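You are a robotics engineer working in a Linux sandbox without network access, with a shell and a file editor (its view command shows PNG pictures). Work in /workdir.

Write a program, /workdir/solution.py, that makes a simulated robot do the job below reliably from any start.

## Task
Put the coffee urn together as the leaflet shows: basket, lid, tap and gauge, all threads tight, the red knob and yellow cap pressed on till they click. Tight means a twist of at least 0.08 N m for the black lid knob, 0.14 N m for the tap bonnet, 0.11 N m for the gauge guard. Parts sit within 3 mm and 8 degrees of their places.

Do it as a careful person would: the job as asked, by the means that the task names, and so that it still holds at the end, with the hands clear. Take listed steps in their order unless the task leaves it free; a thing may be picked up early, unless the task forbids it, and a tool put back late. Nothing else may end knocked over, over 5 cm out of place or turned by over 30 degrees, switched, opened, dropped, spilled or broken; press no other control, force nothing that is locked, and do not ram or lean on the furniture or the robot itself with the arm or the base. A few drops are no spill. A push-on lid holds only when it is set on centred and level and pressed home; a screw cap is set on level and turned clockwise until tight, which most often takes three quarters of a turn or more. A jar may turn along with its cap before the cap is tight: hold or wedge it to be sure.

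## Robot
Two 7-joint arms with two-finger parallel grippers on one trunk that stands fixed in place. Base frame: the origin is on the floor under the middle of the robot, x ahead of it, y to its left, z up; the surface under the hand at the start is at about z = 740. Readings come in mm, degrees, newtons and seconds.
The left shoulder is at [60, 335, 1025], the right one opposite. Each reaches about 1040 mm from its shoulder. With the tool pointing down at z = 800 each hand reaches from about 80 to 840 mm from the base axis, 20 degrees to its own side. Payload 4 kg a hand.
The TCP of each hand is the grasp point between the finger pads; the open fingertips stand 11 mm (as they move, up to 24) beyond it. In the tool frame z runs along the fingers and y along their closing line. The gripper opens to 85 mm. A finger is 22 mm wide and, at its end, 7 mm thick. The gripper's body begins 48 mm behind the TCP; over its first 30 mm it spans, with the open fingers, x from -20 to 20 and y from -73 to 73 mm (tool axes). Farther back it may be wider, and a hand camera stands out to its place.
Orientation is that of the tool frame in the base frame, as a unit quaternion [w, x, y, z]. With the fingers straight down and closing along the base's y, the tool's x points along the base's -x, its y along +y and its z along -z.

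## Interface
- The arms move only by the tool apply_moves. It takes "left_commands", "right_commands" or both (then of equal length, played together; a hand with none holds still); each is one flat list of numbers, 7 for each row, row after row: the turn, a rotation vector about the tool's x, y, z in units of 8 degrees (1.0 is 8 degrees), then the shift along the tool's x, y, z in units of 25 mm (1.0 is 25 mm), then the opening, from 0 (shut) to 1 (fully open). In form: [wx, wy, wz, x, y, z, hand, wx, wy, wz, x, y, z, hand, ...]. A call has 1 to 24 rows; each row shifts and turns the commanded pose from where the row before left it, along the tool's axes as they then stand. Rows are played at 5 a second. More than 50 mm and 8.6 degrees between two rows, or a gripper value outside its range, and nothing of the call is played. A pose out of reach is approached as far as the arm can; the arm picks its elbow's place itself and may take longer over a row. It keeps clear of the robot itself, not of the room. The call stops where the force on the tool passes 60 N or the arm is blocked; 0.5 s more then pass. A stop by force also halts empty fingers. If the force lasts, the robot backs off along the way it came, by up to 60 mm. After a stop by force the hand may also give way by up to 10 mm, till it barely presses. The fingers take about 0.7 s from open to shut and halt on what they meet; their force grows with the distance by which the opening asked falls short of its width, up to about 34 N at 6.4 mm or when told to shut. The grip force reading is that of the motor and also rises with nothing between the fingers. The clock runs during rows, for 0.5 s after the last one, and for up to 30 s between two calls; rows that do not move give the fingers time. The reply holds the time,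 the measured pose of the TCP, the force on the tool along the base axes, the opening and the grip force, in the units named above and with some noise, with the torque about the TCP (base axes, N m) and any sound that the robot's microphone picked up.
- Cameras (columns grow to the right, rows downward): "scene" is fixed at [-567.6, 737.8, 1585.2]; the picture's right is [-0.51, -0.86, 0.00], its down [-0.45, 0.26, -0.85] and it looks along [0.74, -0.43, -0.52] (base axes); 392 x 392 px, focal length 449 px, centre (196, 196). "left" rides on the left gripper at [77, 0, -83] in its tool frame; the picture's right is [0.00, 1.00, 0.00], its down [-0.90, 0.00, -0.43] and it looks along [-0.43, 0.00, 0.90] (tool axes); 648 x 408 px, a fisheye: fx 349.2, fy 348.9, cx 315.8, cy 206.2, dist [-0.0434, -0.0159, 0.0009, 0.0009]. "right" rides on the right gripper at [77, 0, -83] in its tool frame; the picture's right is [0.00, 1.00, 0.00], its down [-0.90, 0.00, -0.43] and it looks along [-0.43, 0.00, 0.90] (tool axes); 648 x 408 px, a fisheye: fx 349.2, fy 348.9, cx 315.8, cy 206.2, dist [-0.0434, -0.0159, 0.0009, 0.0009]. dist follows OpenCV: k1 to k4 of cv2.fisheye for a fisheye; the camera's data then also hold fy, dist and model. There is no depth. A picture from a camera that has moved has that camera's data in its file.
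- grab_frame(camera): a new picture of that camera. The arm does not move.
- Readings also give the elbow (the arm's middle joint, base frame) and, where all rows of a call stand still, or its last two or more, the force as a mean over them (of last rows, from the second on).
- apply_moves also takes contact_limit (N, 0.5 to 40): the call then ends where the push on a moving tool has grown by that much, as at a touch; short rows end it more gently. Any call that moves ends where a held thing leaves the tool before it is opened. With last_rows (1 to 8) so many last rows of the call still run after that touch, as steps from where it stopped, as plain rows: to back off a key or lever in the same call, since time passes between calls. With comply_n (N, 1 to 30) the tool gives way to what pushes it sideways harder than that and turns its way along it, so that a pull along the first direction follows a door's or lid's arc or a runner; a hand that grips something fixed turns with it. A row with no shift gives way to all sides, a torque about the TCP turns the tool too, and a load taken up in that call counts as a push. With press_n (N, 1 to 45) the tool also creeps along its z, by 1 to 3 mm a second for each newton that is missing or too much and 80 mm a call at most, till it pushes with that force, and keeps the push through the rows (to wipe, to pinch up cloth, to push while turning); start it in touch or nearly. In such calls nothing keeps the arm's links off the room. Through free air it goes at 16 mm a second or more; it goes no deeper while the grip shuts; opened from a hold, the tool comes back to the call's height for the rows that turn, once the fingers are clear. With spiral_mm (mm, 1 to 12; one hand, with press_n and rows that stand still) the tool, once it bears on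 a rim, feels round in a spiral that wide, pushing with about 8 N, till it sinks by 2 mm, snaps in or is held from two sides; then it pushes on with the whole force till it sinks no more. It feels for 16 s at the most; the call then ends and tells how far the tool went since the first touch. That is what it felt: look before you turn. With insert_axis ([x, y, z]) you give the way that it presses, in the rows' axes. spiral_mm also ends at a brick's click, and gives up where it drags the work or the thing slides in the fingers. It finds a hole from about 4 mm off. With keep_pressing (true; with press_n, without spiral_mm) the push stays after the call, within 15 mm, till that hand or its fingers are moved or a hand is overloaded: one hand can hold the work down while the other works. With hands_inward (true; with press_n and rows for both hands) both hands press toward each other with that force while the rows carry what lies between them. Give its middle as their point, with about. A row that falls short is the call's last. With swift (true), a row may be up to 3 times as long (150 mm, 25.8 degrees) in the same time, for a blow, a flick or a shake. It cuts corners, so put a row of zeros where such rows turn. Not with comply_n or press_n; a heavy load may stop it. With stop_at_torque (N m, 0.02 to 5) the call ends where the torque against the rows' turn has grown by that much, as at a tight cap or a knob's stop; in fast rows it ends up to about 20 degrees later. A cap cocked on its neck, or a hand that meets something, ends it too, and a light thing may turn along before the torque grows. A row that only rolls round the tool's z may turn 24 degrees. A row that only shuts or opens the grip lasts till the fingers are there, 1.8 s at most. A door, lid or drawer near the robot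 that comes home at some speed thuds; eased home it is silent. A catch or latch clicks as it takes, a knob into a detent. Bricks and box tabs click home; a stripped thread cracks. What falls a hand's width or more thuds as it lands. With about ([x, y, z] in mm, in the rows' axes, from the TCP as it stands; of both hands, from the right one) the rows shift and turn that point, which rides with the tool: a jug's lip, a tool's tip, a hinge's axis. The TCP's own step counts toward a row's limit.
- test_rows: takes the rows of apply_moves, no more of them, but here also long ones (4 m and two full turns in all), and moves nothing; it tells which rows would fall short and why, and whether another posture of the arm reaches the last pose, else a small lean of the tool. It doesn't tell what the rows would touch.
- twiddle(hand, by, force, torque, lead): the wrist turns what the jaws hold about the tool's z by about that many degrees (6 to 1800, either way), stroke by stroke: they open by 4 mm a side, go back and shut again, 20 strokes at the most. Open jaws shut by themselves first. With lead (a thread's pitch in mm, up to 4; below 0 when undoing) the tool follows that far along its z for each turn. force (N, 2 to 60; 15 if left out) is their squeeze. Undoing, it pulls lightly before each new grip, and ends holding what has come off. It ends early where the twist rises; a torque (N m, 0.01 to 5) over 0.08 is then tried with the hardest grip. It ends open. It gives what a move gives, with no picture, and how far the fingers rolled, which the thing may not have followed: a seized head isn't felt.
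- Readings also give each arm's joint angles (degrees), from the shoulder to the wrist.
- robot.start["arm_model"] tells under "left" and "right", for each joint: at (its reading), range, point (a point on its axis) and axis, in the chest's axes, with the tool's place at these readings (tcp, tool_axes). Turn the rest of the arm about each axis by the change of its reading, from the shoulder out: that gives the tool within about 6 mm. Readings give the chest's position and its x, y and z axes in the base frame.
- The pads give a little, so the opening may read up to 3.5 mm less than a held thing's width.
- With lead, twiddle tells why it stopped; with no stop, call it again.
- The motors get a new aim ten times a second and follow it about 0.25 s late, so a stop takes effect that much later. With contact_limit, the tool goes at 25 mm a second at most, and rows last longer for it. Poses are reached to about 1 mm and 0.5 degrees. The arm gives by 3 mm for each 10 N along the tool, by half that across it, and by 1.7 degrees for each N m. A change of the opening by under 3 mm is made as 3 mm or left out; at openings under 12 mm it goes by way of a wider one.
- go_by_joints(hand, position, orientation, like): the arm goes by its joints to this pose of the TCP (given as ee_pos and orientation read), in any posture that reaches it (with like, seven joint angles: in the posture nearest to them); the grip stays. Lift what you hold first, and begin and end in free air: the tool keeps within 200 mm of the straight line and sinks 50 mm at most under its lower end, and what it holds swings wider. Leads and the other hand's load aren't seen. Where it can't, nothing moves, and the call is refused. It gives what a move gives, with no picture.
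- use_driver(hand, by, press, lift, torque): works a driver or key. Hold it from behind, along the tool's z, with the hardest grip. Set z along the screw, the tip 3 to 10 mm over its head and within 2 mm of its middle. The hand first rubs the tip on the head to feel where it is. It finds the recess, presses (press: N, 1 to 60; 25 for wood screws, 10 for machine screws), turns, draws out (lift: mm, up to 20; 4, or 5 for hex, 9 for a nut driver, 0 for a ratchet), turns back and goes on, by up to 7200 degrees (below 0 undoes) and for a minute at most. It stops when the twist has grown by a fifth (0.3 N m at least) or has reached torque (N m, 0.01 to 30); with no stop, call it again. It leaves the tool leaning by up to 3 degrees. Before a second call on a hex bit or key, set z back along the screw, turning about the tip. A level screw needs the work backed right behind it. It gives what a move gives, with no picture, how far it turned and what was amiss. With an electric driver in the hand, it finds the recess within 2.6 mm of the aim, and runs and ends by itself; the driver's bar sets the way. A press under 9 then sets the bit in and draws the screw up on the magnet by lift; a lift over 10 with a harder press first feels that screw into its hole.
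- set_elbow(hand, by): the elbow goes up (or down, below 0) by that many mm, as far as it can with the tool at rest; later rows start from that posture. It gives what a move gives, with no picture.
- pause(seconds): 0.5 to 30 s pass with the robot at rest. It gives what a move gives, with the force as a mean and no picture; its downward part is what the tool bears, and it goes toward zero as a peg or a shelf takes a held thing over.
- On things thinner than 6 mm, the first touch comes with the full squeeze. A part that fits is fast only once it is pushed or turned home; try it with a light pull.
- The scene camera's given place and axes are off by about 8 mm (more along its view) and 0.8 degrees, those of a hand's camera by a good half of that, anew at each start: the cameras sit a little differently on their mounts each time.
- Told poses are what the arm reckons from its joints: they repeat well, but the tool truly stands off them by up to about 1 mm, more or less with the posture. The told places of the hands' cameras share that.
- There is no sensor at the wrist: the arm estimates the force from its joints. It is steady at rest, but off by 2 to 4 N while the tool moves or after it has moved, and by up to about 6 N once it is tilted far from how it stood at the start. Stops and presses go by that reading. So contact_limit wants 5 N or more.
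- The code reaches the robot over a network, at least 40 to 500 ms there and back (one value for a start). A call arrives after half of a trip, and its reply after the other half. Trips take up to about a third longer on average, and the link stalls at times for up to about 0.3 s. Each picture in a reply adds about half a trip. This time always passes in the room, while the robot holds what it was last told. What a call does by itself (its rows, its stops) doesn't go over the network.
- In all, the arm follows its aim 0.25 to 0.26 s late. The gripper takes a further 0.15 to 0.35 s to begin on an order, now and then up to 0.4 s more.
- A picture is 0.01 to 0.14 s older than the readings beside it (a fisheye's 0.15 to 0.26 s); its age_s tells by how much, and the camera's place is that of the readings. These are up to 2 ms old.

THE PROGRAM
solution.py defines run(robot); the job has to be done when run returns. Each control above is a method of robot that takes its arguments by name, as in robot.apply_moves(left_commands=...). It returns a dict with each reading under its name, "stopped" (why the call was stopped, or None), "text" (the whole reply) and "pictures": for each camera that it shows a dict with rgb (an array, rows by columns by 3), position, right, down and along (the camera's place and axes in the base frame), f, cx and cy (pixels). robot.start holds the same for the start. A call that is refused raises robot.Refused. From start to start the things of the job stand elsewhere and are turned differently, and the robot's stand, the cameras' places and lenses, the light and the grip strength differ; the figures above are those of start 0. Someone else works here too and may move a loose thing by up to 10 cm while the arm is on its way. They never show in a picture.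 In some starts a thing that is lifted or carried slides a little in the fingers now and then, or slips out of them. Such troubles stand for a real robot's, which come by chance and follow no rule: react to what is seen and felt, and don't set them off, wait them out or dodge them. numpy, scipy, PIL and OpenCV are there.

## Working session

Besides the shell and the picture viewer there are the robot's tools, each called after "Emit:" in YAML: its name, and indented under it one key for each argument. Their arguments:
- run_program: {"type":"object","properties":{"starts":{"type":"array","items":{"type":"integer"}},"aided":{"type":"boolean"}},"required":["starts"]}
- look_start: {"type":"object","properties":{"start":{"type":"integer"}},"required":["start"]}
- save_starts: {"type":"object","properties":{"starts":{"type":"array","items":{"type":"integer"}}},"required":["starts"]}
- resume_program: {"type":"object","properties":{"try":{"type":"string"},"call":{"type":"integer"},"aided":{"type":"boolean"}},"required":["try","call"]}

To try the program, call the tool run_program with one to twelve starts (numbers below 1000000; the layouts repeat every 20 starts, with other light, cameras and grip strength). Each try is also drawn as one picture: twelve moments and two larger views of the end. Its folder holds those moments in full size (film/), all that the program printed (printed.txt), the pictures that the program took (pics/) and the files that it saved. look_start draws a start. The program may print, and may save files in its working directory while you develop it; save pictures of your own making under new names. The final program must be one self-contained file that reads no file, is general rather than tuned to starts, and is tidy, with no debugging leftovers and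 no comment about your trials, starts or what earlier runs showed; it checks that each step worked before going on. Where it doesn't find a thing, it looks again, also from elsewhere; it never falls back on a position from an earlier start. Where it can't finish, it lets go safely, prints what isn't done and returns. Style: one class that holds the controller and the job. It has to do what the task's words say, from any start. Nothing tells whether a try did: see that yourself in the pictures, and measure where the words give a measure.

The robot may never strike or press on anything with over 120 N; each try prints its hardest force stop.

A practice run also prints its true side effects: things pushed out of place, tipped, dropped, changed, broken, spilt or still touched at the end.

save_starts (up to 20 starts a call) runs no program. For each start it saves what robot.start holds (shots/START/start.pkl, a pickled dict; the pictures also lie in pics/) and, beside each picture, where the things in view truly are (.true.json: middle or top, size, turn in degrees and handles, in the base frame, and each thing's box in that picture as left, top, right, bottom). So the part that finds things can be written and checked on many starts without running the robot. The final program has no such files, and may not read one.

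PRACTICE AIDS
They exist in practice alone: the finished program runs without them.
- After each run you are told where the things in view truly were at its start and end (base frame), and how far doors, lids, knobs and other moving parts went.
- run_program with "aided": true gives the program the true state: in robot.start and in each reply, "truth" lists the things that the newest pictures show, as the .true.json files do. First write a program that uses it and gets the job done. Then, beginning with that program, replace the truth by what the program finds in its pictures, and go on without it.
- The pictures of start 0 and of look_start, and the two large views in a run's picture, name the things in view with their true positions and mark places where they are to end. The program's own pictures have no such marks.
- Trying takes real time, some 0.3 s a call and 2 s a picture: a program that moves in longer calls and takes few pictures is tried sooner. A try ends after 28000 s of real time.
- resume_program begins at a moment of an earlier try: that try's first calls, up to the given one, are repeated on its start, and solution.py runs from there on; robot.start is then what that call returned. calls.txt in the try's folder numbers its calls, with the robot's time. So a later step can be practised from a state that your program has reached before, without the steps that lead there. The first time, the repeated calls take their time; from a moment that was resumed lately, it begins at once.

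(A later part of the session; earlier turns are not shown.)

```bash
cd /workdir; for s in 120 122 124 126 127 129 132 133 134 136 137 138; do echo "## $s: $(grep -E '^==|SETBACK|ABORT|TAKEN|DROP|grips|thud' runs/038_start$s/printed.txt | sed 's/grips \[[^]]*\]/g/; s/\[0\. 0\. 0\.\]//; s/gauge //g; s/  */ /g; s/NO DROP.*//; s/DROP \([a-z]*\) \([0-9]\).*/DROP\2/' | tr '\n' '|' | tr -s '|' | cut -c1-700)"; done
```

```text
## 120: == seal| g |TAKEN seal 0|DROP1| g [0. 0. 7.5]|SETBACK the right arm was stopped on its way (stopped in row 12 (right hand): the arm was blocked (upper arm on something outside); the commanded pose is now the measured one)| g [0.23 3.79 0. ]| g | g |TAKEN seal 1|== cap| g [3.67 0.98 0. ]| g |TAKEN cap 0|DROP2| g |TAKEN cap 0|== guard|DROP guard| g |SETBACK something is in the fingers' way at the guard| g [ 2.29 29.89 1.05]|SETBACK something is in the fingers' way at the guard| g [ 3.5 44.84 1.57]|SETBACK something is in the fingers' way at the guard| g [ 4.69 59.78 2.09]|SETBACK something is in the fingers' way at the guard| g [ 1.21 14.94 0.52]|SETBACK something is in the fingers' way at the
## 122: == seal| g |TAKEN seal 0|DROP0| g |TAKEN seal 0|== cap| g |TAKEN cap 0|DROP0| g |TAKEN cap 0|== guard| g [-43.34 12. 1.57]| g |SETBACK the right arm was stopped on its way (stopped in row 1 (right hand): the held thing left the tool; the commanded pose is now the measured one)| g | g |TAKEN guard 1|
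## 124: == seal| g |TAKEN seal 0|== cap| g |TAKEN cap 0|DROP2| g [3.8 0. 0. ]| g |TAKEN cap 0|== guard|DROP guard| g [ 0. 0. 12.5]|SETBACK the guard is not between the fingers| g [ 0. 0. 12.5]|SETBACK the guard is not between the fingers| g | g |TAKEN guard 2|
## 126: == seal| g |TAKEN seal 0|DROP0| g [ 0. -7.48 -1. ]| g |TAKEN seal 0|== cap| g [0. 0. 2.]| g |TAKEN cap 0|DROP0| g |TAKEN cap 0|== guard|DROP guard| g [ 0. 0. 12.5]|SETBACK the guard is not between the fingers| g [ 0. 0. 12.5]|SETBACK the guard is not between the fingers| g |SETBACK something is in the fingers' way at the guard| g [ 0. 0. 12.5]|SETBACK the guard is not between the fingers| g |SETBACK something is in the fingers' way at the guard|
## 127: == seal| g |TAKEN seal 0|DROP0| g [ 0. -3.74 -0.66]| g |TAKEN seal 0|== cap| g |TAKEN cap 0|DROP0| g |TAKEN cap 0|== guard|DROP guard| g [ 0. 0. 12.5]|SETBACK the guard is not between the fingers| g [ 0. 0. 12.5]|SETBACK the guard is not between the fingers| g [ 0. 0. 12.5]|SETBACK the guard is not between the fingers| g |SETBACK something is in the fingers' way at the guard| g |SETBACK something is in the fingers' way at the guard|
## 129: == seal| g |TAKEN seal 0|DROP3| g [ 7.48 0. -1. ]| g |TAKEN seal 0|== cap| g |TAKEN cap 0|DROP2| g |TAKEN cap 0|== guard| g [-4.33 14.35 0.52]|SETBACK the guard is no longer where it was seen| g | g |TAKEN guard 1|
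## 132: == seal| g |TAKEN seal 0|== cap| g | g |TAKEN cap 0|DROP2| g |TAKEN cap 0|== guard|DROP guard| g [ 0. 0. 12.5]|SETBACK the guard did not come up| g [ 0. 0. 12.5]|SETBACK the guard is not between the fingers| g |SETBACK something is in the fingers' way at the guard| g [ 0. 0. 12.5]|SETBACK the right arm was stopped on its way (stopped in row 1 (right hand): the held thing left the tool; the commanded pose is now the measured one)| g [ 0. 0. 12.5]|SETBACK the guard is not between the fingers|
## 133: == seal| g |TAKEN seal 0|DROP2| g [7.6 0. 0. ]| g |TAKEN seal 0|== cap| g |SETBACK the cap is no longer where it was seen| g |TAKEN cap 1|DROP2| g |TAKEN cap 0|== guard|DROP guard| g [ 1.71 29.93 1.05]|SETBACK something is in the fingers' way at the guard| g [ 2.66 44.89 1.57]|SETBACK something is in the fingers' way at the guard| g |SETBACK the guard is no longer where it was seen| g [ 3.61 59.85 2.09]| g | g |TAKEN guard 3|
## 134: == seal| g [-7.48 -0. 1.32]| g |TAKEN seal 0|DROP0| g [-0. -7.34 1.97]| g |TAKEN seal 0|== cap| g |TAKEN cap 0|DROP0| g |TAKEN cap 0|== guard|
## 136: == seal| g [-0. 3.74 0.66]|SETBACK the seal did not come up|TAKEN seal 1|DROP0| g |TAKEN seal 0|== cap| g |TAKEN cap 0|DROP0| g |TAKEN cap 0|== guard|
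## 137: == seal| g |TAKEN seal 0|DROP0| g [ 0. -7.48 -1. ]| g |TAKEN seal 0|== cap| g [0. 0. 2.]| g |TAKEN cap 0|DROP0| g |TAKEN cap 0|== guard| g [-42.55 14.58 1.57]| g | g |TAKEN guard 0|
## 138: == seal| g |TAKEN seal 0|DROP1| g | g | g | g |TAKEN seal 0|== cap| g |TAKEN cap 0|DROP3| g [0. 0. 2.]| g |TAKEN cap 0|== guard| g | g | g [-3.8 -0. -0. ]| g |TAKEN guard 0|
```

```bash
cd /workdir; wc -l src/*.py; cat b.sh r.sh; cat src/p0_head.py src/p1_parts.py
```

```text
   91 src/p0_head.py
  151 src/p1_parts.py
  467 src/p2_vision.py
  248 src/p3_arm.py
  160 src/p4_find.py
  638 src/p5_job.py
 1755 total
#!/bin/bash
cd /workdir; cat src/p*.py > sol.py
if [ -n "$1" ]; then f=""; for d in "$@"; do f="$f dev/$d.py"; done; cat sol.py dev/hook.py $f > solution.py; else cp sol.py solution.py; fi
python3 -m py_compile solution.py
#!/bin/bash
# r.sh [RUN STEPNO] [extra drivers]: build the dev job, optionally resuming from a checkpoint
cd /workdir
if [ -n "$2" ]; then d=$(ls -d runs/$1* | head -1); f=$d/ck_$(printf %02d $2).ck; echo "import json; RESUME=json.loads('''$(cat $f)''')" > dev/_res.py; echo "resume try=$(basename $d) call=$(python3 -c "import json;print(json.load(open('$f'))['call'])")"; shift 2; else echo "RESUME=None" > dev/_res.py; fi
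./b.sh _res job "$@"
"""Assembles the coffee urn as its leaflet shows.

Lengths are in mm, angles in degrees, forces in N. A heading is the direction, in the base frame, in
which a tool's x axis (the side of its camera) points.
"""
from dataclasses import dataclass
from types import SimpleNamespace

import cv2
import numpy as np
from scipy.optimize import least_squares, minimize
from scipy.spatial.transform import Rotation

HANDS = ("left", "right")
OTHER = {"left": "right", "right": "left"}
UP = np.array([0.0, 0.0, 1.0])
TABLE = 740.0
TRAY, TRAY_RIM = 745.0, 752.0

SHOULDER = {"left": np.array([60.0, 335.0, 1025.0]), "right": np.array([60.0, -335.0, 1025.0])}
UPPER_ARM, FOREARM, WRIST = 420.8, 314.4, 309.5
SIDE = {"left": 1.0, "right": -1.0}
REACH = 720.0
FULL_OPENING = 85.0
CRUISE = 890.0

CAMERA_PLACE = np.array([76.8, 0.0, -82.5])
CAMERA_AXES = np.array([[0.0, -0.90259, -0.43051], [1.0, 0.0, 0.0], [0.0, -0.43051, 0.90259]])


class Setback(Exception):
    """Something did not go as planned; the step may be tried again."""


class Unfinished(Exception):
    """The job cannot go on."""


def vec(*values):
    return np.array(values, float)


def unit(v):
    return v / (np.linalg.norm(v, axis=-1, keepdims=True) + 1e-12)


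def toward(angle):
    return vec(np.cos(np.radians(angle)), np.sin(np.radians(angle)), 0.0)


def bearing(v):
    return float(np.degrees(np.arctan2(v[1], v[0])))


def wrap(angle, period=360.0):
    return (angle + period / 2) % period - period / 2


def at_height(point, z):
    return vec(point[0], point[1], z)


def apart(a, b):
    return float(np.hypot(a[0] - b[0], a[1] - b[1]))


def turned(rotvec):
    return Rotation.from_rotvec(rotvec, degrees=True).as_matrix()


def rotvec_of(matrix):
    return Rotation.from_matrix(matrix).as_rotvec(degrees=True)


def swing(a, b):
    """The shortest rotation that takes direction a to direction b, as a rotation vector."""
    axis = np.cross(a, b)
    return unit(axis) * np.degrees(np.arctan2(np.linalg.norm(axis), np.dot(a, b)))


def facing(heading, pitch=0.0):
    """Tool axes with the fingers down, pitched away from the camera's side."""
    x = toward(heading)
    return np.column_stack([x, np.cross(-UP, x), -UP]) @ turned([0.0, -pitch, 0.0])


def fingertip(opening):
    """How far the fingertips stand beyond the TCP."""
    return float(np.sqrt(57.5 ** 2 - (opening / 2 - 5.7) ** 2) - 33.4)


# -------------------------------------------------------------------- the parts

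SECTION_SCALE = 4
# Hue, its spread and the least saturation of the plain colours.
HUES = {"red": (7, 11, 0.28), "orange": (26, 9, 0.31), "yellow": (51, 15, 0.31), "blue": (218, 18, 0.16)}


def circle(count):
    angle = np.linspace(0, 2 * np.pi, count, endpoint=False)
    return np.column_stack([np.cos(angle), np.sin(angle), 0 * angle])


@dataclass(eq=False)
class Shape:
    """A turned shape. Its profile is (radius, height) pairs up the outside, over the top and down the
    inside; rings are the indices of those that show as edges."""
    name: str
    colour: str
    profile: list
    rings: tuple
    shown_from: float = -1.0
    reversible: bool = False

    def __post_init__(self):
        self.profile = profile = np.array(self.profile, float)
        self.radius, self.height = profile.max(0)
        self.spacing = self.radius / 12 + 0.6
        section = np.zeros((int(self.height * SECTION_SCALE) + 2, int(self.radius * SECTION_SCALE) + 2), np.uint8)
        cv2.fillPoly(section, [np.round(profile * SECTION_SCALE).astype(np.int32)], 1)
        self.section = cv2.erode(section, np.ones((3, 3), np.uint8)) > 0
        rings = [(circle(int(2 * np.pi * r / self.spacing) + 4), r, z) for r, z in profile[list(self.rings)]]
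        self.ring_points = np.concatenate([c * r + UP * z for c, r, z in rings])
        self.ring_tangents = np.concatenate([np.cross(UP, c) for c, _, _ in rings])
        bands = [a + (b - a) * t for a, b in zip(profile, profile[1:]) for t in (0.3, 0.7)]
        self.skin = np.concatenate([circle(int(5 + 9 * r / self.radius)) * r + UP * z for r, z in bands])

    def lying(self):
        """The slope of the axis and the height of the middle when the shape lies on its side."""
        slopes = np.radians(np.arange(-40, 40, 0.5))
        heights = (np.outer(np.cos(slopes), self.profile[:, 0])
                   - np.outer(np.sin(slopes), self.profile[:, 1] - self.height / 2)).max(1)
        return slopes[heights.argmin()], heights.min()

    def slices(self, foot, axis):
        """The middles and radii of some cuts across the shape."""
        outside = self.profile[:self.profile[:, 1].argmax() + 1]
        cuts = [a + (b - a) * t for a, b in zip(outside, outside[1:])
                for t in np.linspace(1, 0, int(abs(b[1] - a[1]) / 15) + 1, endpoint=False)]
        return [(foot + axis * z, r) for r, z in [outside[0], *cuts]]


PUMP = Shape("pump tube", "steel", [(0, 0), (25, 0), (25, 2), (5, 15), (5, 76), (10, 76), (10, 79), (5, 79), (5, 165),
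                                    (3.3, 165), (3.3, 150), (0, 150)], (2, 6, 8, 9))
WIDE_SPRING = Shape("wide basket spring", "steel", [(7.7, 0), (9.5, 0), (9.5, 21.5), (7.7, 21.5), (7.7, 0)], (1, 2, 3),
                    reversible=True)
BASKET = Shape("coffee basket", "steel", [(6, 0), (58, 0), (58, 46), (60, 46), (60, 48), (57, 48), (57, 3), (8, 3),
                                          (8, 46), (6, 46)], (1, 4, 5, 6, 8, 9))
FILTER = Shape("mesh filter", "mirror", [(10, 0), (54, 0), (54, 3), (50, 3), (13, 3), (13, 22), (10, 22)], (1, 2, 3, 4, 5, 6))
SPREADER = Shape("water spreader", "steel", [(6, 0), (61, 0), (61, 2.5), (11, 2.5), (11, 16), (6, 16)], (2, 3, 4, 5))
LID = Shape("urn lid", "steel", [(0, 0), (70, 0), (70, 9), (78, 9), (78, 11.5), (70, 13), (12, 22), (12, 31), (3, 31),
                                 (3, 43), (0, 43)], (4, 6, 7, 9))
KNOB = Shape("black lid knob", "black", [(0, 0), (10, 0), (10, 12), (17, 16), (17, 25), (14, 28), (0, 28)], (1, 3, 4))
CUP = Shape("seat cup", "orange", [(0, 0), (9.2, 0), (9.2, 18), (5.3, 18), (5.3, 6), (0, 6)], (1, 2, 3))
STEM = Shape("tap stem", "white", [(0, 0), (5, 0), (5, 12), (9, 12), (9, 15), (3, 15), (3, 62), (0, 62)], (3, 4, 6), 11)
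NARROW_SPRING = Shape("narrow tap spring", "steel", [(5.2, 0), (6.8, 0), (6.8, 19.5), (5.2, 19.5), (5.2, 0)], (1, 2, 3),
                      reversible=True)
BONNET = Shape("tap bonnet", "black", [(14, 0), (17.5, 0), (17.5, 23), (4.5, 23), (4.5, 18), (14, 18)], (1, 2, 3))
RED_KNOB = Shape("red tap knob", "red", [(0, 0), (7, 0), (7, 14), (11, 19), (11, 28), (8.5, 31), (0, 31)], (1, 3, 4))
SEAL = Shape("gauge seal", "blue", [(3.2, 0), (7.2, 0), (7.2, 9), (3.2, 9)], (1, 2, 3), reversible=True)
GLASS = Shape("gauge tube", "steel", [(5, 0), (7, 0), (7, 124), (5, 124)], (1, 2, 3), 14, reversible=True)
GUARD = Shape("gauge guard", "steel", [(11, 0), (14.6, 0), (14.6, 15.5), (9.8, 15.5), (10.2, 131), (8, 131), (8, 9), (11, 9)],
              (1, 2, 4, 5))
CAP = Shape("gauge cap", "yellow", [(0, 0), (12.5, 0), (12.5, 16), (10.5, 19), (0, 19)], (1, 2))
TAP = Shape("tap", "mirror", [(0, 0), (13.5, 0), (13.5, 45), (11.5, 45), (10, 43.5), (10, 13), (0, 13)], (1, 2, 3, 4))
SOCKET = Shape("gauge socket", "mirror", [(0, 0), (11, 0), (11, 30), (9, 30), (8, 29), (8, 13), (0, 13)], (1, 2, 3, 4))
URN = Shape("coffee urn body", "mirror", [(0, 0), (78, 0), (78, 30), (74, 30), (74, 212), (75.5, 212), (75.5, 215), (72.5, 215),
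                                          (72.5, 50), (0, 50)], (1, 6, 7))
RIM = Shape("urn's rim", "mirror", [(72.5, 0), (75.5, 0), (75.5, 3), (72.5, 3)], (2, 3))
TOP_COILS = {spring: Shape("top coil", "steel", spring.profile * [1, 0.07] + [0, spring.height - 2], (2, 3))
             for spring in (WIDE_SPRING, NARROW_SPRING)}
HANDLE_REACH, HANDLE_HEIGHT = 99.0, 918.0

# Where the urn's fixtures stand: distance from its axis, angle from the tap's side, height of the foot.
SITES = {URN: (0.0, 0.0, TABLE), TAP: (133.0, 0.0, 799.0), SOCKET: (116.0, -47.0, 799.0)}

# The parts of each hand, those that are easiest to tell apart first.
PARTS = {"left": [FILTER, LID, BASKET, PUMP],
         "right": [SPREADER, CUP, RED_KNOB, CAP, SEAL, BONNET, KNOB, STEM, WIDE_SPRING, GLASS, GUARD, NARROW_SPRING]}
OFTEN_LYING = {GUARD, NARROW_SPRING}


@dataclass(eq=False)
class Step:
    """How one part is fitted. Heights are those of feet in the base frame, unless said otherwise."""
    part: Shape
    hand: str
    width: float            # where it is gripped
    tips: float             # height of the fingertips over its foot
    site: Shape             # the fixture that it belongs to
    guide: Shape            # what it goes into or over
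    release: float          # where it is let go
    seat: float             # where it ends
    shows: float            # how well a picture must agree for it to count as being there
    slack: float = 2.2      # how far above its release it may stop, being past all that it could catch on
    squeeze: float = 85.0   # by how much the opening asked falls short of the width
    pitch: float = 0.0
    trust: float = 0.0      # within this distance, a picture past the held part only confirms the known place
    twist: float = 0.0      # at which a screwed part is left, in N m
    clicks: bool = False


STEPS = [
    Step(PUMP, "left", 10, 115, URN, RIM, 786, 786, 0.28, 8),
    Step(WIDE_SPRING, "right", 19, 8, URN, PUMP, 894, 865, 0.16, 20, squeeze=3),
    Step(BASKET, "left", 16, 23, URN, PUMP, 887, 887, 0.28, 20),
    Step(FILTER, "left", 26, 8, URN, BASKET, 890, 890, 0.46, 15),
    Step(SPREADER, "right", 22, 5, URN, BASKET, 935, 935, 0.52, 8),
    Step(LID, "left", 24, 24, URN, RIM, 946, 946, 0.42, 3, trust=7),
    Step(KNOB, "right", 34, 12, URN, LID, 980, 977, 0.2, 4.5, twist=0.18),
    Step(CUP, "right", 18, 11, TAP, TAP, 833, 812, 0.15, 6, squeeze=5),
    Step(STEM, "right", 6, 40, TAP, TAP, 818, 818, 0.3, 5),
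    Step(NARROW_SPRING, "right", 13.5, 9, TAP, TAP, 835, 833, 0.24, 5, squeeze=3.5),
    Step(BONNET, "right", 36, 8, TAP, TAP, 841, 835.5, 0.28, twist=0.25),
    Step(RED_KNOB, "right", 22, 13, TAP, BONNET, 869, 867.5, 0.2, 6, clicks=True),
    Step(SEAL, "right", 14.5, 4.5, SOCKET, SOCKET, 826.5, 812, 0.15, squeeze=5.5, pitch=10),
    Step(GLASS, "right", 14, 95, SOCKET, SOCKET, 821, 821, 0.28, 4, squeeze=6),
    Step(GUARD, "right", 20.5, 115, SOCKET, GLASS, 827, 821.5, 0.28, trust=3.5, twist=0.2),
    Step(CAP, "right", 25, 7, SOCKET, GUARD, 948, 946, 0.2, clicks=True),
]
SEATS = {step.part: step.seat for step in STEPS} | {fixture: site[2] for fixture, site in SITES.items()} | {RIM: 952.0}

# The urn is worked on at this distance ahead, with its tap on this side: both arms reach all of it there.
WORK_DISTANCE = 497.0
WORK_SIDE = -30.0

# The furniture, measured from the spreader's place on its tray. The bin and the tray's tall pegs are upright
# cylinders: x, y, top, radius.
WALLS = {"left": 915.0, "right": 435.0}
TABLE_EDGE, SHELF_EDGE, SHELF_HEIGHT = -305.0, 150.0, 1345.0
LEAFLET_CORNER = vec(110, 230)
BIN = np.array([(124, -259, 820, 28), (129, -305, 820, 31), (129, -355, 820, 31), (129, -405, 820, 31),
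                (175, -264, 820, 31), (230, -325, 820, 92)], float)
PEGS = np.array([(26, -111, 767, 11), (26, -171, 786, 7)], float)

THREAD_TURN = 1080.0
TIPPING = -55.0  # the pitch at which a part is taken that is to be tipped by a quarter turn
TALL = 100.0  # a part taller than this can also be taken leaning back, and stood up by a nearly level hand
LEANING = 25.0
ALL_ROUND = np.arange(-180.0, 180.0, 15.0)
```

```bash
cd /workdir; cat src/p5_job.py
```

```text
    # ---------------------------------------------------------------- setting up the urn

    def set_up_urn(self):
        """Turns and draws the urn to where both arms can work on it."""
        for _ in range(6):
            self.find_urn("right")
            goal = vec(WORK_DISTANCE, np.clip(self.sites[URN][1], -60, 110), TABLE)
            turn = wrap(WORK_SIDE - self.tap_side)
            if abs(turn) < 10 and apart(goal, self.sites[URN]) < 15:
                return
            try:
                self.shift_urn(goal, turn / np.ceil(abs(turn) / 92 + 1e-6))
            except Setback:
                self.leave_rim()
        raise Unfinished("the urn could not be brought within reach")

    def shift_urn(self, goal, turn):
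        """Lifts the urn a little by its rim, with both hands, and sets it down at the goal, turned."""
        def pose(hand, share, z):
            side = 90 + (share - 0.5) * turn
            axes = facing(side - 90, pitch)
            pinch = at_height(urn + share * (goal - urn) + 74 * SIDE[hand] * toward(side), z)
            return pinch - 13 * axes[:, 2], axes

        def both(stations, **options):
            stop = self.follow({hand: [pose(hand, *station) for station in stations] for hand in HANDS}, **options)
            if stop:
                raise Setback(stop)

        urn = self.sites[URN]
        for pitch in range(0, -40, -5):
            if min(self.ease(hand, *pose(hand, share, 985)) for hand in HANDS for share in (0, 1)) > 8:
                break
        for hand in ("right", "left"):
            place, axes = pose(hand, 0, 985)
            self.travel(hand, self.within_reach(hand, place + vec(0, 40 * SIDE[hand], 0), axes), axes, 28.0)
        both([(0, 985)], wait=2)
        both([(0, z) for z in (975, 965, 955, 945)], wait=1, contact_limit=12)
        for hand in HANDS:
            self.opening[hand] = 0.0
        both([(0, 945)], wait=4)
        if not all(1 < self.width(hand) < 8 for hand in HANDS):
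            raise Setback("the rim is not between the fingers")
        both([(0, z) for z in (949, 953, 957, 961)], wait=1)
        both([(share, 961) for share in np.linspace(0, 1, 23)[1:]], wait=2)
        both([(1, z) for z in (957, 953, 950, 947, 945)], wait=2)
        self.place_urn(goal, self.tap_side + turn)
        self.leave_rim()

    def leave_rim(self):
        paths = {}
        for hand in HANDS:
            self.opening[hand] = 28.0
            place, axes = self.aim[hand]
            paths[hand] = [(place, axes)] * 4 + [(place + vec(0, y * SIDE[hand], z), axes)
                                                 for y, z in ((0, 20), (0, 42), (40, 45))]
        self.follow(paths)
        self.park("left")

    # ---------------------------------------------------------------- taking a part

    def discomfort(self, hand, balls, posts, poses):
        """Zero for poses well within the arm's range and clear of things; above 30 they are ruled out."""
        ease, room = min(self.ease(hand, *pose) for pose in poses), self.room(hand, balls, posts, poses)
        return max(30 - ease, 0) * (0.4 if ease > 0 else 3) + max(20 - room, 0) * (1 if room > 0 else 2)

    def gripping(self, step):
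        """The hand's bulk from before it shuts on a part till after."""
        return np.vstack([self.bulk(step.width + 16), self.bulk(step.width)])

    def grip_pose(self, step, foot, axis, heading, pitch):
        """The tool's pose for gripping a part with that heading and pitch."""
        part, axes, tip = step.part, facing(heading, pitch), fingertip(step.width)
        sine, cosine = abs(np.sin(np.radians(pitch))), np.cos(np.radians(pitch))
        if abs(axis[2]) > 0.9:
            low, tips = min(foot[2], foot[2] + axis[2] * part.height), step.tips if axis[2] > 0 else 0
            tips = max(tips, 2 + 11 * sine, part.height - 25 if axis[2] < 0 else 0)
            return at_height(foot, low + tips + 4 * cosine) + (4 - tip) * axes[:, 2], axes
        lowest = middle_of(part, foot, axis)[2] - part.lying()[1] + 1.5 + 11 * sine
        if pitch != TIPPING:
            pinch = foot + axis * part.height * (0.7 if part.height > TALL else 0.5)
            return pinch + (min((pinch[2] - lowest) / cosine, 12) - tip) * axes[:, 2], axes
        pinch = foot + axis * (max(0.68 * part.height, min(14, part.height - 1)) - 11 * cosine)
        return at_height(pinch, max(lowest, pinch[2] - 4)) - tip * axes[:, 2], axes

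    @staticmethod
    def dodges(part, foot, axis, axes, tips):
        """The offsets by which fingers with their tips at a height can avoid what is beside a part, each with its
        cost: they grip it off its middle, or stay above the tray's rim."""
        middle, standing, lean = middle_of(part, foot, axis)[2], abs(axis[2]) > 0.9, abs(axes[2, 0])
        if lean > (0.3 if standing else 0.01):
            return []
        if part.height > TALL and not standing:
            offsets = [(8 + abs(shift) / 5, shift * axis) for shift in (15, -15, -30, -45, -60)]
        else:
            offsets = [(8 + abs(shift), np.maximum(shift * axes[:, 0], [-9, -9, -1])) for shift in (-7.6, -3.8, 3.8, 7.6)]
        if tips < TRAY_RIM + 2 + 11 * lean < middle + (part.height / 2 - 4 if standing else 3):
            offsets.append((16, (TRAY_RIM + 2 + 11 * lean - tips) * UP))
        return offsets

    def best_grip(self, step, view, gaps, foot, axis, pitch, headings):
        """The least awkward of some grips."""
        hand, part, middle = step.hand, step.part, middle_of(step.part, foot, axis)
        balls, posts, tip = self.gripping(step), self.posts(but=part), fingertip(step.width)
        soles = np.array([[(x, side * (step.width / 2 + y), tip - z) for side in (-1, 1) for x in (-11, -5, 0, 5, 11)]
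                          for y, z in ((1, 0), (6, 0), (11, 0), (15, 0), (19, 8))])
        grips = []
        for heading in headings:
            place, axes = self.grip_pose(step, foot, axis, heading, pitch)
            for cost, offset in [(0, 0 * UP), *self.dodges(part, foot, axis, axes, place[2] + tip * axes[2, 2])]:
                points = place + offset + soles @ axes.T
                tips = points[2, 2::5]
                cost += self.discomfort(hand, balls, posts, [(place + offset + z * UP, axes) for z in (0, 45)])
                cost += 40 * ramp(gaps(points[points[..., 2] < TRAY_RIM + 1.5]).min(initial=9), 3, 0.5)
                cost += 25 * roughness(view, points[1:4]).mean() * (points[..., 2].min() < TRAY + 15)
                cost += sum(18 * ramp(np.linalg.norm((tips[:, None] - miss.tips) * [1, 1, 2], axis=2).min(), 12, 2)
                            for miss in self.misses)
                grips.append(SimpleNamespace(cost=cost + abs(wrap(heading)) / 30, foot=foot, axis=axis, middle=middle,
                                             heading=heading, pitch=pitch, offset=offset, tips=tips))
        return min(grips, key=lambda grip: grip.cost)

    def take(self, step):
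        """Gets a part into the hand, upright and held as its step needs it. One that lies, or that can only be
        reached aslant, is first stood up within easy reach."""
        hand, part = step.hand, step.part
        for _ in range(6):
            view, foot, axis = self.find(hand, part)
            if axis[2] > 0.9:
                ways = [(foot, axis, pitch, ALL_ROUND) for pitch in (step.pitch, 0, -15, 15, -30, -45)]
            elif axis[2] < -0.9:
                ways = [(foot, axis, pitch, self.azimuth(hand, foot) + ALL_ROUND) for pitch in (TIPPING, 0, -25)]
            else:
                ends = [(foot, axis)] + [(foot + axis * part.height, -axis)] * part.reversible
                ways = [(*end, TIPPING, [bearing(-end[1])]) for end in ends]
                if part.height > TALL:
                    ways += [(*end, pitch, [bearing(end[1])]) for pitch in (LEANING, LEANING - 10) for end in ends]
                ways += [(*end, pitch, [bearing(-end[1]) + turn]) for pitch in (0, -20, 20) for turn in (0, 180) for end in ends]
            gaps = rim_gaps(view, middle_of(part, foot, axis))
            grips = [self.best_grip(step, view, gaps, *way) for way in ways]
            grip = min(grips, key=lambda grip: max(grip.cost, 30))
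            print('   grips', [round(g.cost) for g in grips], grip.offset)  # DEV
            try:
                self.grasp(step, grip)
            except Setback:
                self.misses.append(grip)
                raise
            self.misses.clear()
            upright = self.upright_pitch(hand)
            if grip.offset.any():
                self.set_down(step, grip.pitch)
            elif axis[2] > 0.9 and grip.pitch == step.pitch:
                return
            elif TIPPING < upright < 50:
                self.set_down(step, upright)
            elif part.height > TALL and -80 < upright < 0:
                self.set_down(step, upright, grip.pitch)
            else:
                self.set_down(step, grip.pitch + 90 * (grip.pitch == TIPPING))
        raise Setback(f"the {part.name} could not be set upright")

    def upright_pitch(self, hand):
        """The tool's pitch at which the held part is upright."""
        x, _, z = self.held[hand].axis
        return float(np.degrees(np.arctan2(-x, -z)))

    def grasp(self, step, grip):
        hand, part, foot, axis = step.hand, step.part, grip.foot, grip.axis
        place, axes = self.grip_pose(step, foot + grip.offset, axis, grip.heading, grip.pitch)
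        self.travel(hand, self.ascent(hand, place, axes, place[2] + 45)[1][0], axes, step.width + 16)
        view = self.look(hand)
        seen = refine([view], part, foot, axis, freedom_of(axis), (4.0, 2.0, 0.7))
        score, standing = agreement(view, part, *seen, cue=cue_for(axis))[0], abs(axis[2]) > 0.9
        print('   hover', part.name, seen[0], score, seen[0] - foot, grip.heading, grip.pitch)  # DEV
        if score < (0.15 if standing else 0.1) or apart(seen[0], foot) > (6 if axis[2] > 0.9 else 9):
            raise Setback(f"the {part.name} is no longer where it was seen")
        if standing or score > CLEAR:
            foot, axis = seen
        self.maybe_toppled.add(part)
        place, axes = self.grip_pose(step, foot + grip.offset, axis, grip.heading, grip.pitch)
        self.move(hand, at_height(place, self.aim[hand][0][2] - 10), axes)
        self.move(hand, place, axes, step=6, wait=1, contact_limit=9)
        st(self, hand, '   down %s' % (self.place(hand) - place))  # DEV
        if self.place(hand)[2] > place[2] + 3:
            raise Setback(f"something is in the fingers' way at the {part.name}")
        place, axes = self.place(hand), self.axes(hand)
        self.set_jaws(hand, step.width - step.squeeze)
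        width = self.width(hand)
        least, most = (step.width - 5.5, step.width + 2.5) if axis[2] > 0.9 else (2.5, 2 * part.radius + 2.5)
        st(self, hand, '   shut')  # DEV
        if not (self.holds(hand) and least < width < most):
            raise Setback(f"the {part.name} is not between the fingers")
        offset = (foot - place) @ axes
        self.held[hand] = SimpleNamespace(part=part, foot=offset * [1, 0, 1], axis=unit(axis @ axes * [1, 0, 1]),
                                          width=width)
        self.loose.pop(part, None)
        self.move(hand, self.ascent(hand, *self.aim[hand], place[2] + 24)[1][0], step=8)
        st(self, hand, '   lifted')  # DEV
        if self.state["stopped"] or not self.holds(hand):
            raise Setback(f"the {part.name} did not come up")

    def next_grip_cost(self, step, foot, axis, posts):
        """How awkward it will be to go on with a part that is put down in a pose."""
        ahead, balls = self.azimuth(step.hand, foot), self.gripping(step)
        if axis[2] > 0.9:
            ways = [(0, ahead, step.pitch)]
        elif axis[2] < -0.9:
            ways = [(0, ahead, TIPPING)]
        else:
            ways = [(0, bearing(-axis), TIPPING), (0, bearing(axis), TIPPING)][:1 + step.part.reversible]
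            ways += [(40, bearing(-axis), 0), (0 if step.part.height > TALL else 60, bearing(axis), LEANING)]
        return min(extra + self.discomfort(step.hand, balls, posts, [self.grip_pose(step, foot, axis, *way)])
                   for extra, *way in ways)

    def spots(self, step, view, pitch):
        """The ways of putting the held part down on bare floor with the tool at a pitch."""
        hand, part, grip = step.hand, step.part, self.held[step.hand]
        balls, posts = self.bulk(step.width + 16, grip), self.posts()
        cuts = part.slices(np.zeros(3), UP)
        ways = []
        for x in range(440, 820, 20):
            for y in np.arange(self.wall(hand) - 280, 60, -25):
                spot = vec(x, SIDE[hand] * y, TRAY)
                if all(spot[:2] > self.origin + LEAFLET_CORNER - 80) or roughness(view, spot + 12 * circle(8)).mean() > 0.1:
                    continue
                for heading in self.azimuth(hand, spot) + ALL_ROUND[::2]:
                    axes = facing(heading, pitch)
                    axis = axes @ grip.axis
                    low = min(axis[2] * middle[2] - radius * np.hypot(*axis[:2]) for middle, radius in cuts)
                    foot = at_height(spot - axis * part.height / 2, TRAY - low)
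                    place = foot - axes @ grip.foot
                    cost = self.discomfort(hand, balls, posts, [(place, axes), (place + 60 * UP, axes)])
                    if cost > 40:
                        continue
                    footprint = np.concatenate([circle(14) * (radius + margin) + at_height(foot + axis * middle[2], TRAY)
                                                for middle, radius in cuts for margin in (-radius / 2, 4, 12, 20)])
                    cost += 400 * roughness(view, footprint).mean() + self.next_grip_cost(step, foot, axis, posts)
                    cost += 4 * (1 - sample(colour_map(view, "green"), project(view, footprint)).mean())
                    cost += 20 * sum(apart(foot, used) < 30 for used in self.spots_used)
                    ways.append(SimpleNamespace(cost=cost, foot=foot, axis=axis, place=place, axes=axes))
        return ways

    def set_down(self, step, *pitches):
        """Puts the held part on a bare spot within easy reach, with the tool at the first pitch that suits."""
        hand, part = step.hand, step.part
        ways = []
        for x, inward in ((640, 360), (700, 500), (560, 430)):
            view = self.look_from(hand, vec(x, SIDE[hand] * (self.wall(hand) - inward), 1150), facing(0, -22))
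            self.check_grip(step, view)
            ways += [(way.cost + 25 * rank, way) for rank, pitch in enumerate(pitches) for way in self.spots(step, view, pitch)]
            if any(cost < 22 for cost, _ in ways):
                break
        if not ways:
            raise Unfinished(f"there is no room to put the {part.name} down")
        cost, way = min(ways, key=lambda entry: entry[0])
        print('   set down', cost, way.foot, way.axis, bearing(way.axes[:, 0]), swing(-UP, way.axes[:, 2]))  # DEV
< truncated lines 257-333 >
...rtip(grip.width) - 5)
        tilts = range(-12, 13, 2) if part.height > 40 else [0]
        kept = max(fit(slide, 0)[0] for slide in (-1, 0, 1))
        score, foot, axis = max((fit(slide, tilt) for tilt in tilts for slide in np.arange(part.height - step.tips)),
                                key=lambda entry: entry[0])
        print('   grip', step.part.name, round(kept, 2), round(score, 2), foot - grip.foot, swing(grip.axis, axis)[1])  # DEV
        if score > max(1.8 * kept, 0.27):
            print('   ADOPTED')  # DEV
            grip.foot, grip.axis = foot, axis
        hide(view, part, view.place + view.axes @ grip.foot, view.axes @ grip.axis)

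    def insert(self, step):
        """Lowers the held part into its place, feeling for the way where it meets a rim; returns that place."""
        hand, grip = step.hand, self.held[step.hand]
        for spread in (1.0, 2.0):
            end = self.take_aim(step)
            entry, axes = at_height(end, self.entry_height(step)), facing(self.heading_at(step), self.upright_pitch(hand))
            offset = axes @ grip.foot
            self.move(hand, entry + 25 * UP - offset, axes)
            self.move(hand, entry + 8 * UP - offset, step=9, wait=1)
            offset = at_height(self.foot_held(hand) - self.aim[hand][0], offset[2])
            shifts = spread * (1 + step.part.radius / 100) * circle(int(2 + 2 * spread))
            for count, shift in enumerate([0 * UP, 0 * UP, *shifts]):
                if count:
                    self.move(hand, at_height(end + shift, self.foot_held(hand)[2] + 3) - offset, axes, wait=1)
                self.move(hand, end + shift - offset - (0 if step.part is WIDE_SPRING else 3) * UP, step=4,
                          contact_limit=9 if count else 6)
                st(self, hand, '   lower %s %s' % (step.part.name, self.foot_held(hand) - end))  # DEV
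                self.check_hold(step)
                if self.foot_held(hand)[2] < end[2] + (step.slack if count else min(step.slack, 2.2)):
                    return end
            self.move(hand, entry + 20 * UP - offset, axes, step=10)
        self.set_down(step, self.upright_pitch(hand))
        raise Setback(f"the {step.part.name} does not go into its place")

    def foot_held(self, hand):
        return self.place(hand) + self.axes(hand) @ self.held[hand].foot

    def stay(self, hand, rows, **options):
        """Plays rows that stand still, for the presses that a call makes by itself."""
        self.follow({hand: [self.aim[hand]] * rows}, **options)
        self.anchor(hand)

    def clicked(self):
        return "snap" in self.sounds or "click" in self.sounds

    def press(self, hand, forces):
        """Presses down harder and harder till there is a click."""
        for force in forces:
            if not self.clicked():
                self.stay(hand, 5, press_n=force)
                st(self, hand, '   press %d' % force)  # DEV

    def poise(self, hand, point, heading):
        """Brings the shut fingertips to just above a point."""
        self.travel(hand, point + (fingertip(0) + 25) * UP, facing(heading))
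        self.set_jaws(hand, 0)
        self.move(hand, point + (fingertip(0) + 6) * UP, step=7, wait=1)

    def press_home(self, step, end):
        """Presses a part on: gently in the fingers, then from above while the left hand holds the urn down."""
        if self.held["right"]:
            self.press("right", (12, 19))
            self.let_go(step, 45)
        if self.clicked():
            return
        outward = self.heading_at(step)
        self.poise("right", end + step.part.height * UP, outward)
        self.poise("left", at_height(self.sites[URN] - 58 * toward(outward), SEATS[LID] + 16), outward + 90)
        self.stay("left", 6, press_n=16, keep_pressing=True)
        st(self, 'left', '   steady')  # DEV
        self.press("right", (25, 31, 38, 45, 45))
        st(self, 'left', '   steady')  # DEV
        for hand in ("right", "left"):
            self.anchor(hand)
            self.move(hand, self.place(hand) + 35 * UP, step=12, wait=1)
        self.park("left")
        self.set_jaws("right", step.width + 14)
        if not self.clicked():
            raise Unfinished(f"the {step.part.name} does not click")

    def roll(self, hand, angle, rate):
        """Poses that roll the tool about its own axis; above zero that is clockwise, seen from above."""
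        place, axes = self.aim[hand]
        return [(place, axes @ turned([0, 0, a])) for a in np.linspace(0, angle, int(abs(angle) / rate) + 2)[1:]]

    def regrip(self, step, place, heading, turn):
        """Opens the fingers, rolls back by about a turn to a heading, and shuts them again at a place."""
        hand = step.hand
        self.anchor(hand)
        self.opening[hand] = step.width + 11
        back = turn + wrap(heading - bearing(self.axes(hand)[:, 0]) - turn)
        self.follow({hand: [self.aim[hand]] * 2 + self.roll(hand, -back, 23)})
        self.anchor(hand)
        self.move(hand, place, facing(heading), step=4)
        self.move(hand, opening=0, wait=1)
        if abs(self.width(hand) - step.width) > 3:
            self.set_jaws(hand, 0)
        if abs(self.width(hand) - step.width) > 3:
            raise Setback(f"the {step.part.name} is not on its thread")

    def tighten(self, step, end):
        """Screws a part down, stroke by stroke, till it resists three times running with a twist well above
        the one asked. The twist is read too roughly for one such stop to be trusted."""
        def grip_place():
            sunk = (step.release - step.seat) * min(self.screwed / THREAD_TURN, 1)
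            return end + UP * (step.tips + fingertip(step.width) - sunk)

        hand, part = step.hand, step.part
        middle, sweep = (self.heading_at(step), 44) if step.site is TAP else (self.azimuth(hand, end), 110)
        if not self.held[hand]:
            self.travel(hand, grip_place() + 45 * UP, facing(self.heading_at(step)), step.width + 14)
            self.move(hand, grip_place(), step=6, wait=1, contact_limit=9)
        self.held[hand] = None
        stops, stroke = 0, sweep
        while stops < 3:
            if self.screwed > 2.2 * THREAD_TURN:
                raise Unfinished(f"the {part.name} does not come tight")
            self.regrip(step, grip_place(), middle + sweep, stroke)
            left = THREAD_TURN - 40 - self.screwed
            if left > 15:
                stop = self.follow({hand: self.roll(hand, min(2 * sweep, left), 15)}, press_n=7, stop_at_torque=0.4)
            else:
                stop = self.follow({hand: self.roll(hand, 88, 4)}, press_n=11 if part is KNOB or left < -150 else 7,
                                   stop_at_torque=step.twist)
            stroke = (middle + sweep - bearing(self.axes(hand)[:, 0]) + 10) % 360 - 10
            self.screwed += stroke
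            st(self, hand, '   turn %d' % self.screwed)  # DEV
            stops = stops + 1 if stop and stroke < 30 else 0
        self.anchor(hand)
        self.let_go(step, 60)
        if self.screwed < THREAD_TURN - 60:
            raise Unfinished(f"the {part.name} binds on its thread")

    def find_seated(self, step, expected):
        """Where a part stands in its place, as the point at which it is let go; None if it is not seen there.
        A part that is expected there needs to show less well."""
        hand, part, site = step.hand, step.part, self.sites[step.site]
        for turn in (0, 20):
            if part in (CUP, SEAL):
                view = self.look_down_on(hand, at_height(site, step.seat), 280 + turn)
            else:
                if turn or not expected:
                    height = max(step.release + step.tips + 84, self.entry_height(step) + 50)
                    self.travel(hand, at_height(site, height), facing(self.heading_at(step) + turn), step.width + 14)
                view = self.look(hand)
            if part in TOP_COILS:
                _, foot = locate(view, step.guide, at_height(site, SEATS[step.guide]), 9)
                score = max(agreement(view, TOP_COILS[part], at_height(foot + vec(x, y, 0), step.seat), UP)[0]
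                            for x in np.arange(-1.6, 1.7, 0.4) for y in np.arange(-1.6, 1.7, 0.4))
            else:
                heights = np.linspace(step.seat, step.release, 3) if step.twist or step.clicks else [step.seat]
                score, foot = max((locate(view, part, at_height(site, z), 9) for z in heights), key=lambda entry: entry[0])
            print('   seat', step.part.name, round(score, 2), step.shows, foot - site, expected)  # DEV
            if score > step.shows * (0.6 if expected else 1.0):
                return at_height(foot, step.release)
        return None

    def tamp(self, step, inward=5, force=12):
        """Pushes a part that may have stayed in its socket's mouth down with the shut fingertips."""
        hand, axes = step.hand, facing(self.heading_at(step), step.pitch)
        mouth = at_height(self.sites[step.site] - inward * axes[:, 0], self.entry_height(step)) - fingertip(0) * axes[:, 2]
        self.move(hand, mouth + 40 * UP, axes, opening=0, step=15)
        self.set_jaws(hand, 0)
        self.move(hand, mouth + 11 * UP, step=10, wait=1)
        self.move(hand, mouth - 7 * UP, step=2, contact_limit=force)
        st(self, hand, '   tamp %s' % (self.place(hand) - mouth))  # DEV
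        self.move(hand, mouth - 60 * axes[:, 2], step=15, wait=1)
        self.set_jaws(hand, step.width + 14)

    def recover(self, step):
        """Sorts a hand out after a setback: it keeps a part that it holds well, and else ends empty and clear."""
        hand, grip = step.hand, self.held[step.hand]
        for each in HANDS:
            self.anchor(each)
        if grip:
            self.set_jaws(hand, self.opening[hand])
        if grip and self.holds(hand):
            shifted, grip.width = abs(self.width(hand) - grip.width) > 3, self.width(hand)
            if shifted:
                self.set_down(step, self.upright_pitch(hand))
            return
        if grip:
            self.guesses[step.part].insert(0, (at_height(self.place(hand), TRAY), UP))
            if apart(self.place(hand), self.sites[step.site]) > 60:
                self.left_there = []
        self.let_go(step, 45)

    def find_urn_again(self, busy):
        """Looks for the urn with the other hand, which is empty. If it has stayed put, the closer looks still hold."""
        sites, tap_side = self.sites, self.tap_side
        self.travel(busy, *self.ascent(busy, *self.aim[busy], 1060)[-1])
        self.park(busy)
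        self.find_urn(OTHER[busy])
        self.park(OTHER[busy])
        if all(apart(foot, sites[fixture]) < 8 for fixture, foot in self.sites.items()):
            self.sites, self.tap_side = sites, tap_side
        self.sites_in_doubt = False

    def try_to_fit(self, step, again):
        hand, part = step.hand, step.part
        if again:
            self.recover(step)
            self.park(OTHER[hand])
        if self.sites_in_doubt:
            self.find_urn_again(hand)
        end = self.find_seated(step, False) if self.left_there and not self.held[hand] else None
        if end is None:
            if not self.held[hand]:
                self.left_there = []
                if part is LID:
                    self.measure_rim(step)
                self.take(step)
            self.left_there, self.sounds, self.screwed = [step], "", 0.0
            end = self.insert(step)
        if step.clicks:
            self.press_home(step, end)
        elif step.twist:
            self.tighten(step, end)
        elif self.held[hand]:
            self.let_go(step, max(60, self.entry_height(step) + 25 - step.release - step.tips))
        if part is SEAL:
            self.tamp(step)
        if self.find_seated(step, True) is None:
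            self.sites_in_doubt = True
            raise Setback(f"the {part.name} is not seen in its place")

    def fit(self, step):
        self.misses, self.spots_used = [], []
        for attempt in range(12):
            try:
                self.try_to_fit(step, attempt > 0)
            except Setback as setback:
                print(f"{step.part.name}: {setback}; trying again")
            else:
                self.fitted, self.left_there = self.fitted + [step], []
                return
        raise Unfinished(f"the {step.part.name} could not be fitted")

    # ---------------------------------------------------------------- the job

    def persist(self, action, *arguments):
        """Carries out a move or a look with empty hands, backing off and starting over where it is stopped."""
        for _ in range(3):
            try:
                return action(*arguments)
            except Setback as setback:
                print(f"{setback}; trying again")
                self.back_off()
        raise Unfinished("the arms have no room to move")

    def back_off(self):
        for hand in HANDS:
            self.anchor(hand)
            self.move(hand, *self.ascent(hand, *self.aim[hand], self.place(hand)[2] + 50)[-1], step=15, wait=1)

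    def prepare(self):
        for hand in HANDS:
            self.home(hand)
        for hand in ("right", "left"):
            self.persist(self.calibrate, hand)
            self.persist(self.park, hand)
        self.persist(self.set_up_urn)
        self.persist(self.survey, "right")
        self.persist(self.park, "right")
        self.persist(self.survey, "left")

    def assemble(self):
        busy = STEPS[max(len(self.fitted) - 1, 0)].hand
        for step in STEPS[len(self.fitted):]:
            if step.hand != busy:
                self.persist(self.park, busy)
                busy = step.hand
            self.fit(step)
        self.persist(self.park, busy)

    def give_up(self, reason):
        """Puts down what is held, takes the hands away and tells what is left to do."""
        left = STEPS[len(self.fitted):]
        print(f"Stopped: {reason}. Not fitted: {', '.join(step.part.name for step in left) or 'nothing'}.")
        for step in left[:1]:
            try:
                self.recover(step)
                if self.held[step.hand]:
                    self.set_down(step, self.upright_pitch(step.hand))
            except (Setback, Unfinished, self.robot.Refused) as trouble:
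                print(f"The {step.part.name} could not be put down: {trouble}.")
        for hand in HANDS:
            try:
                self.anchor(hand)
                self.park(hand)
            except (Setback, self.robot.Refused) as trouble:
                print(f"The {hand} arm stays where it is: {trouble}.")

    def run(self):
        try:
            self.prepare()
            self.assemble()
        except (Unfinished, self.robot.Refused) as reason:
            self.give_up(reason)
        else:
            print("The urn is put together.")


def run(robot):
    UrnAssembly(robot).run()
```

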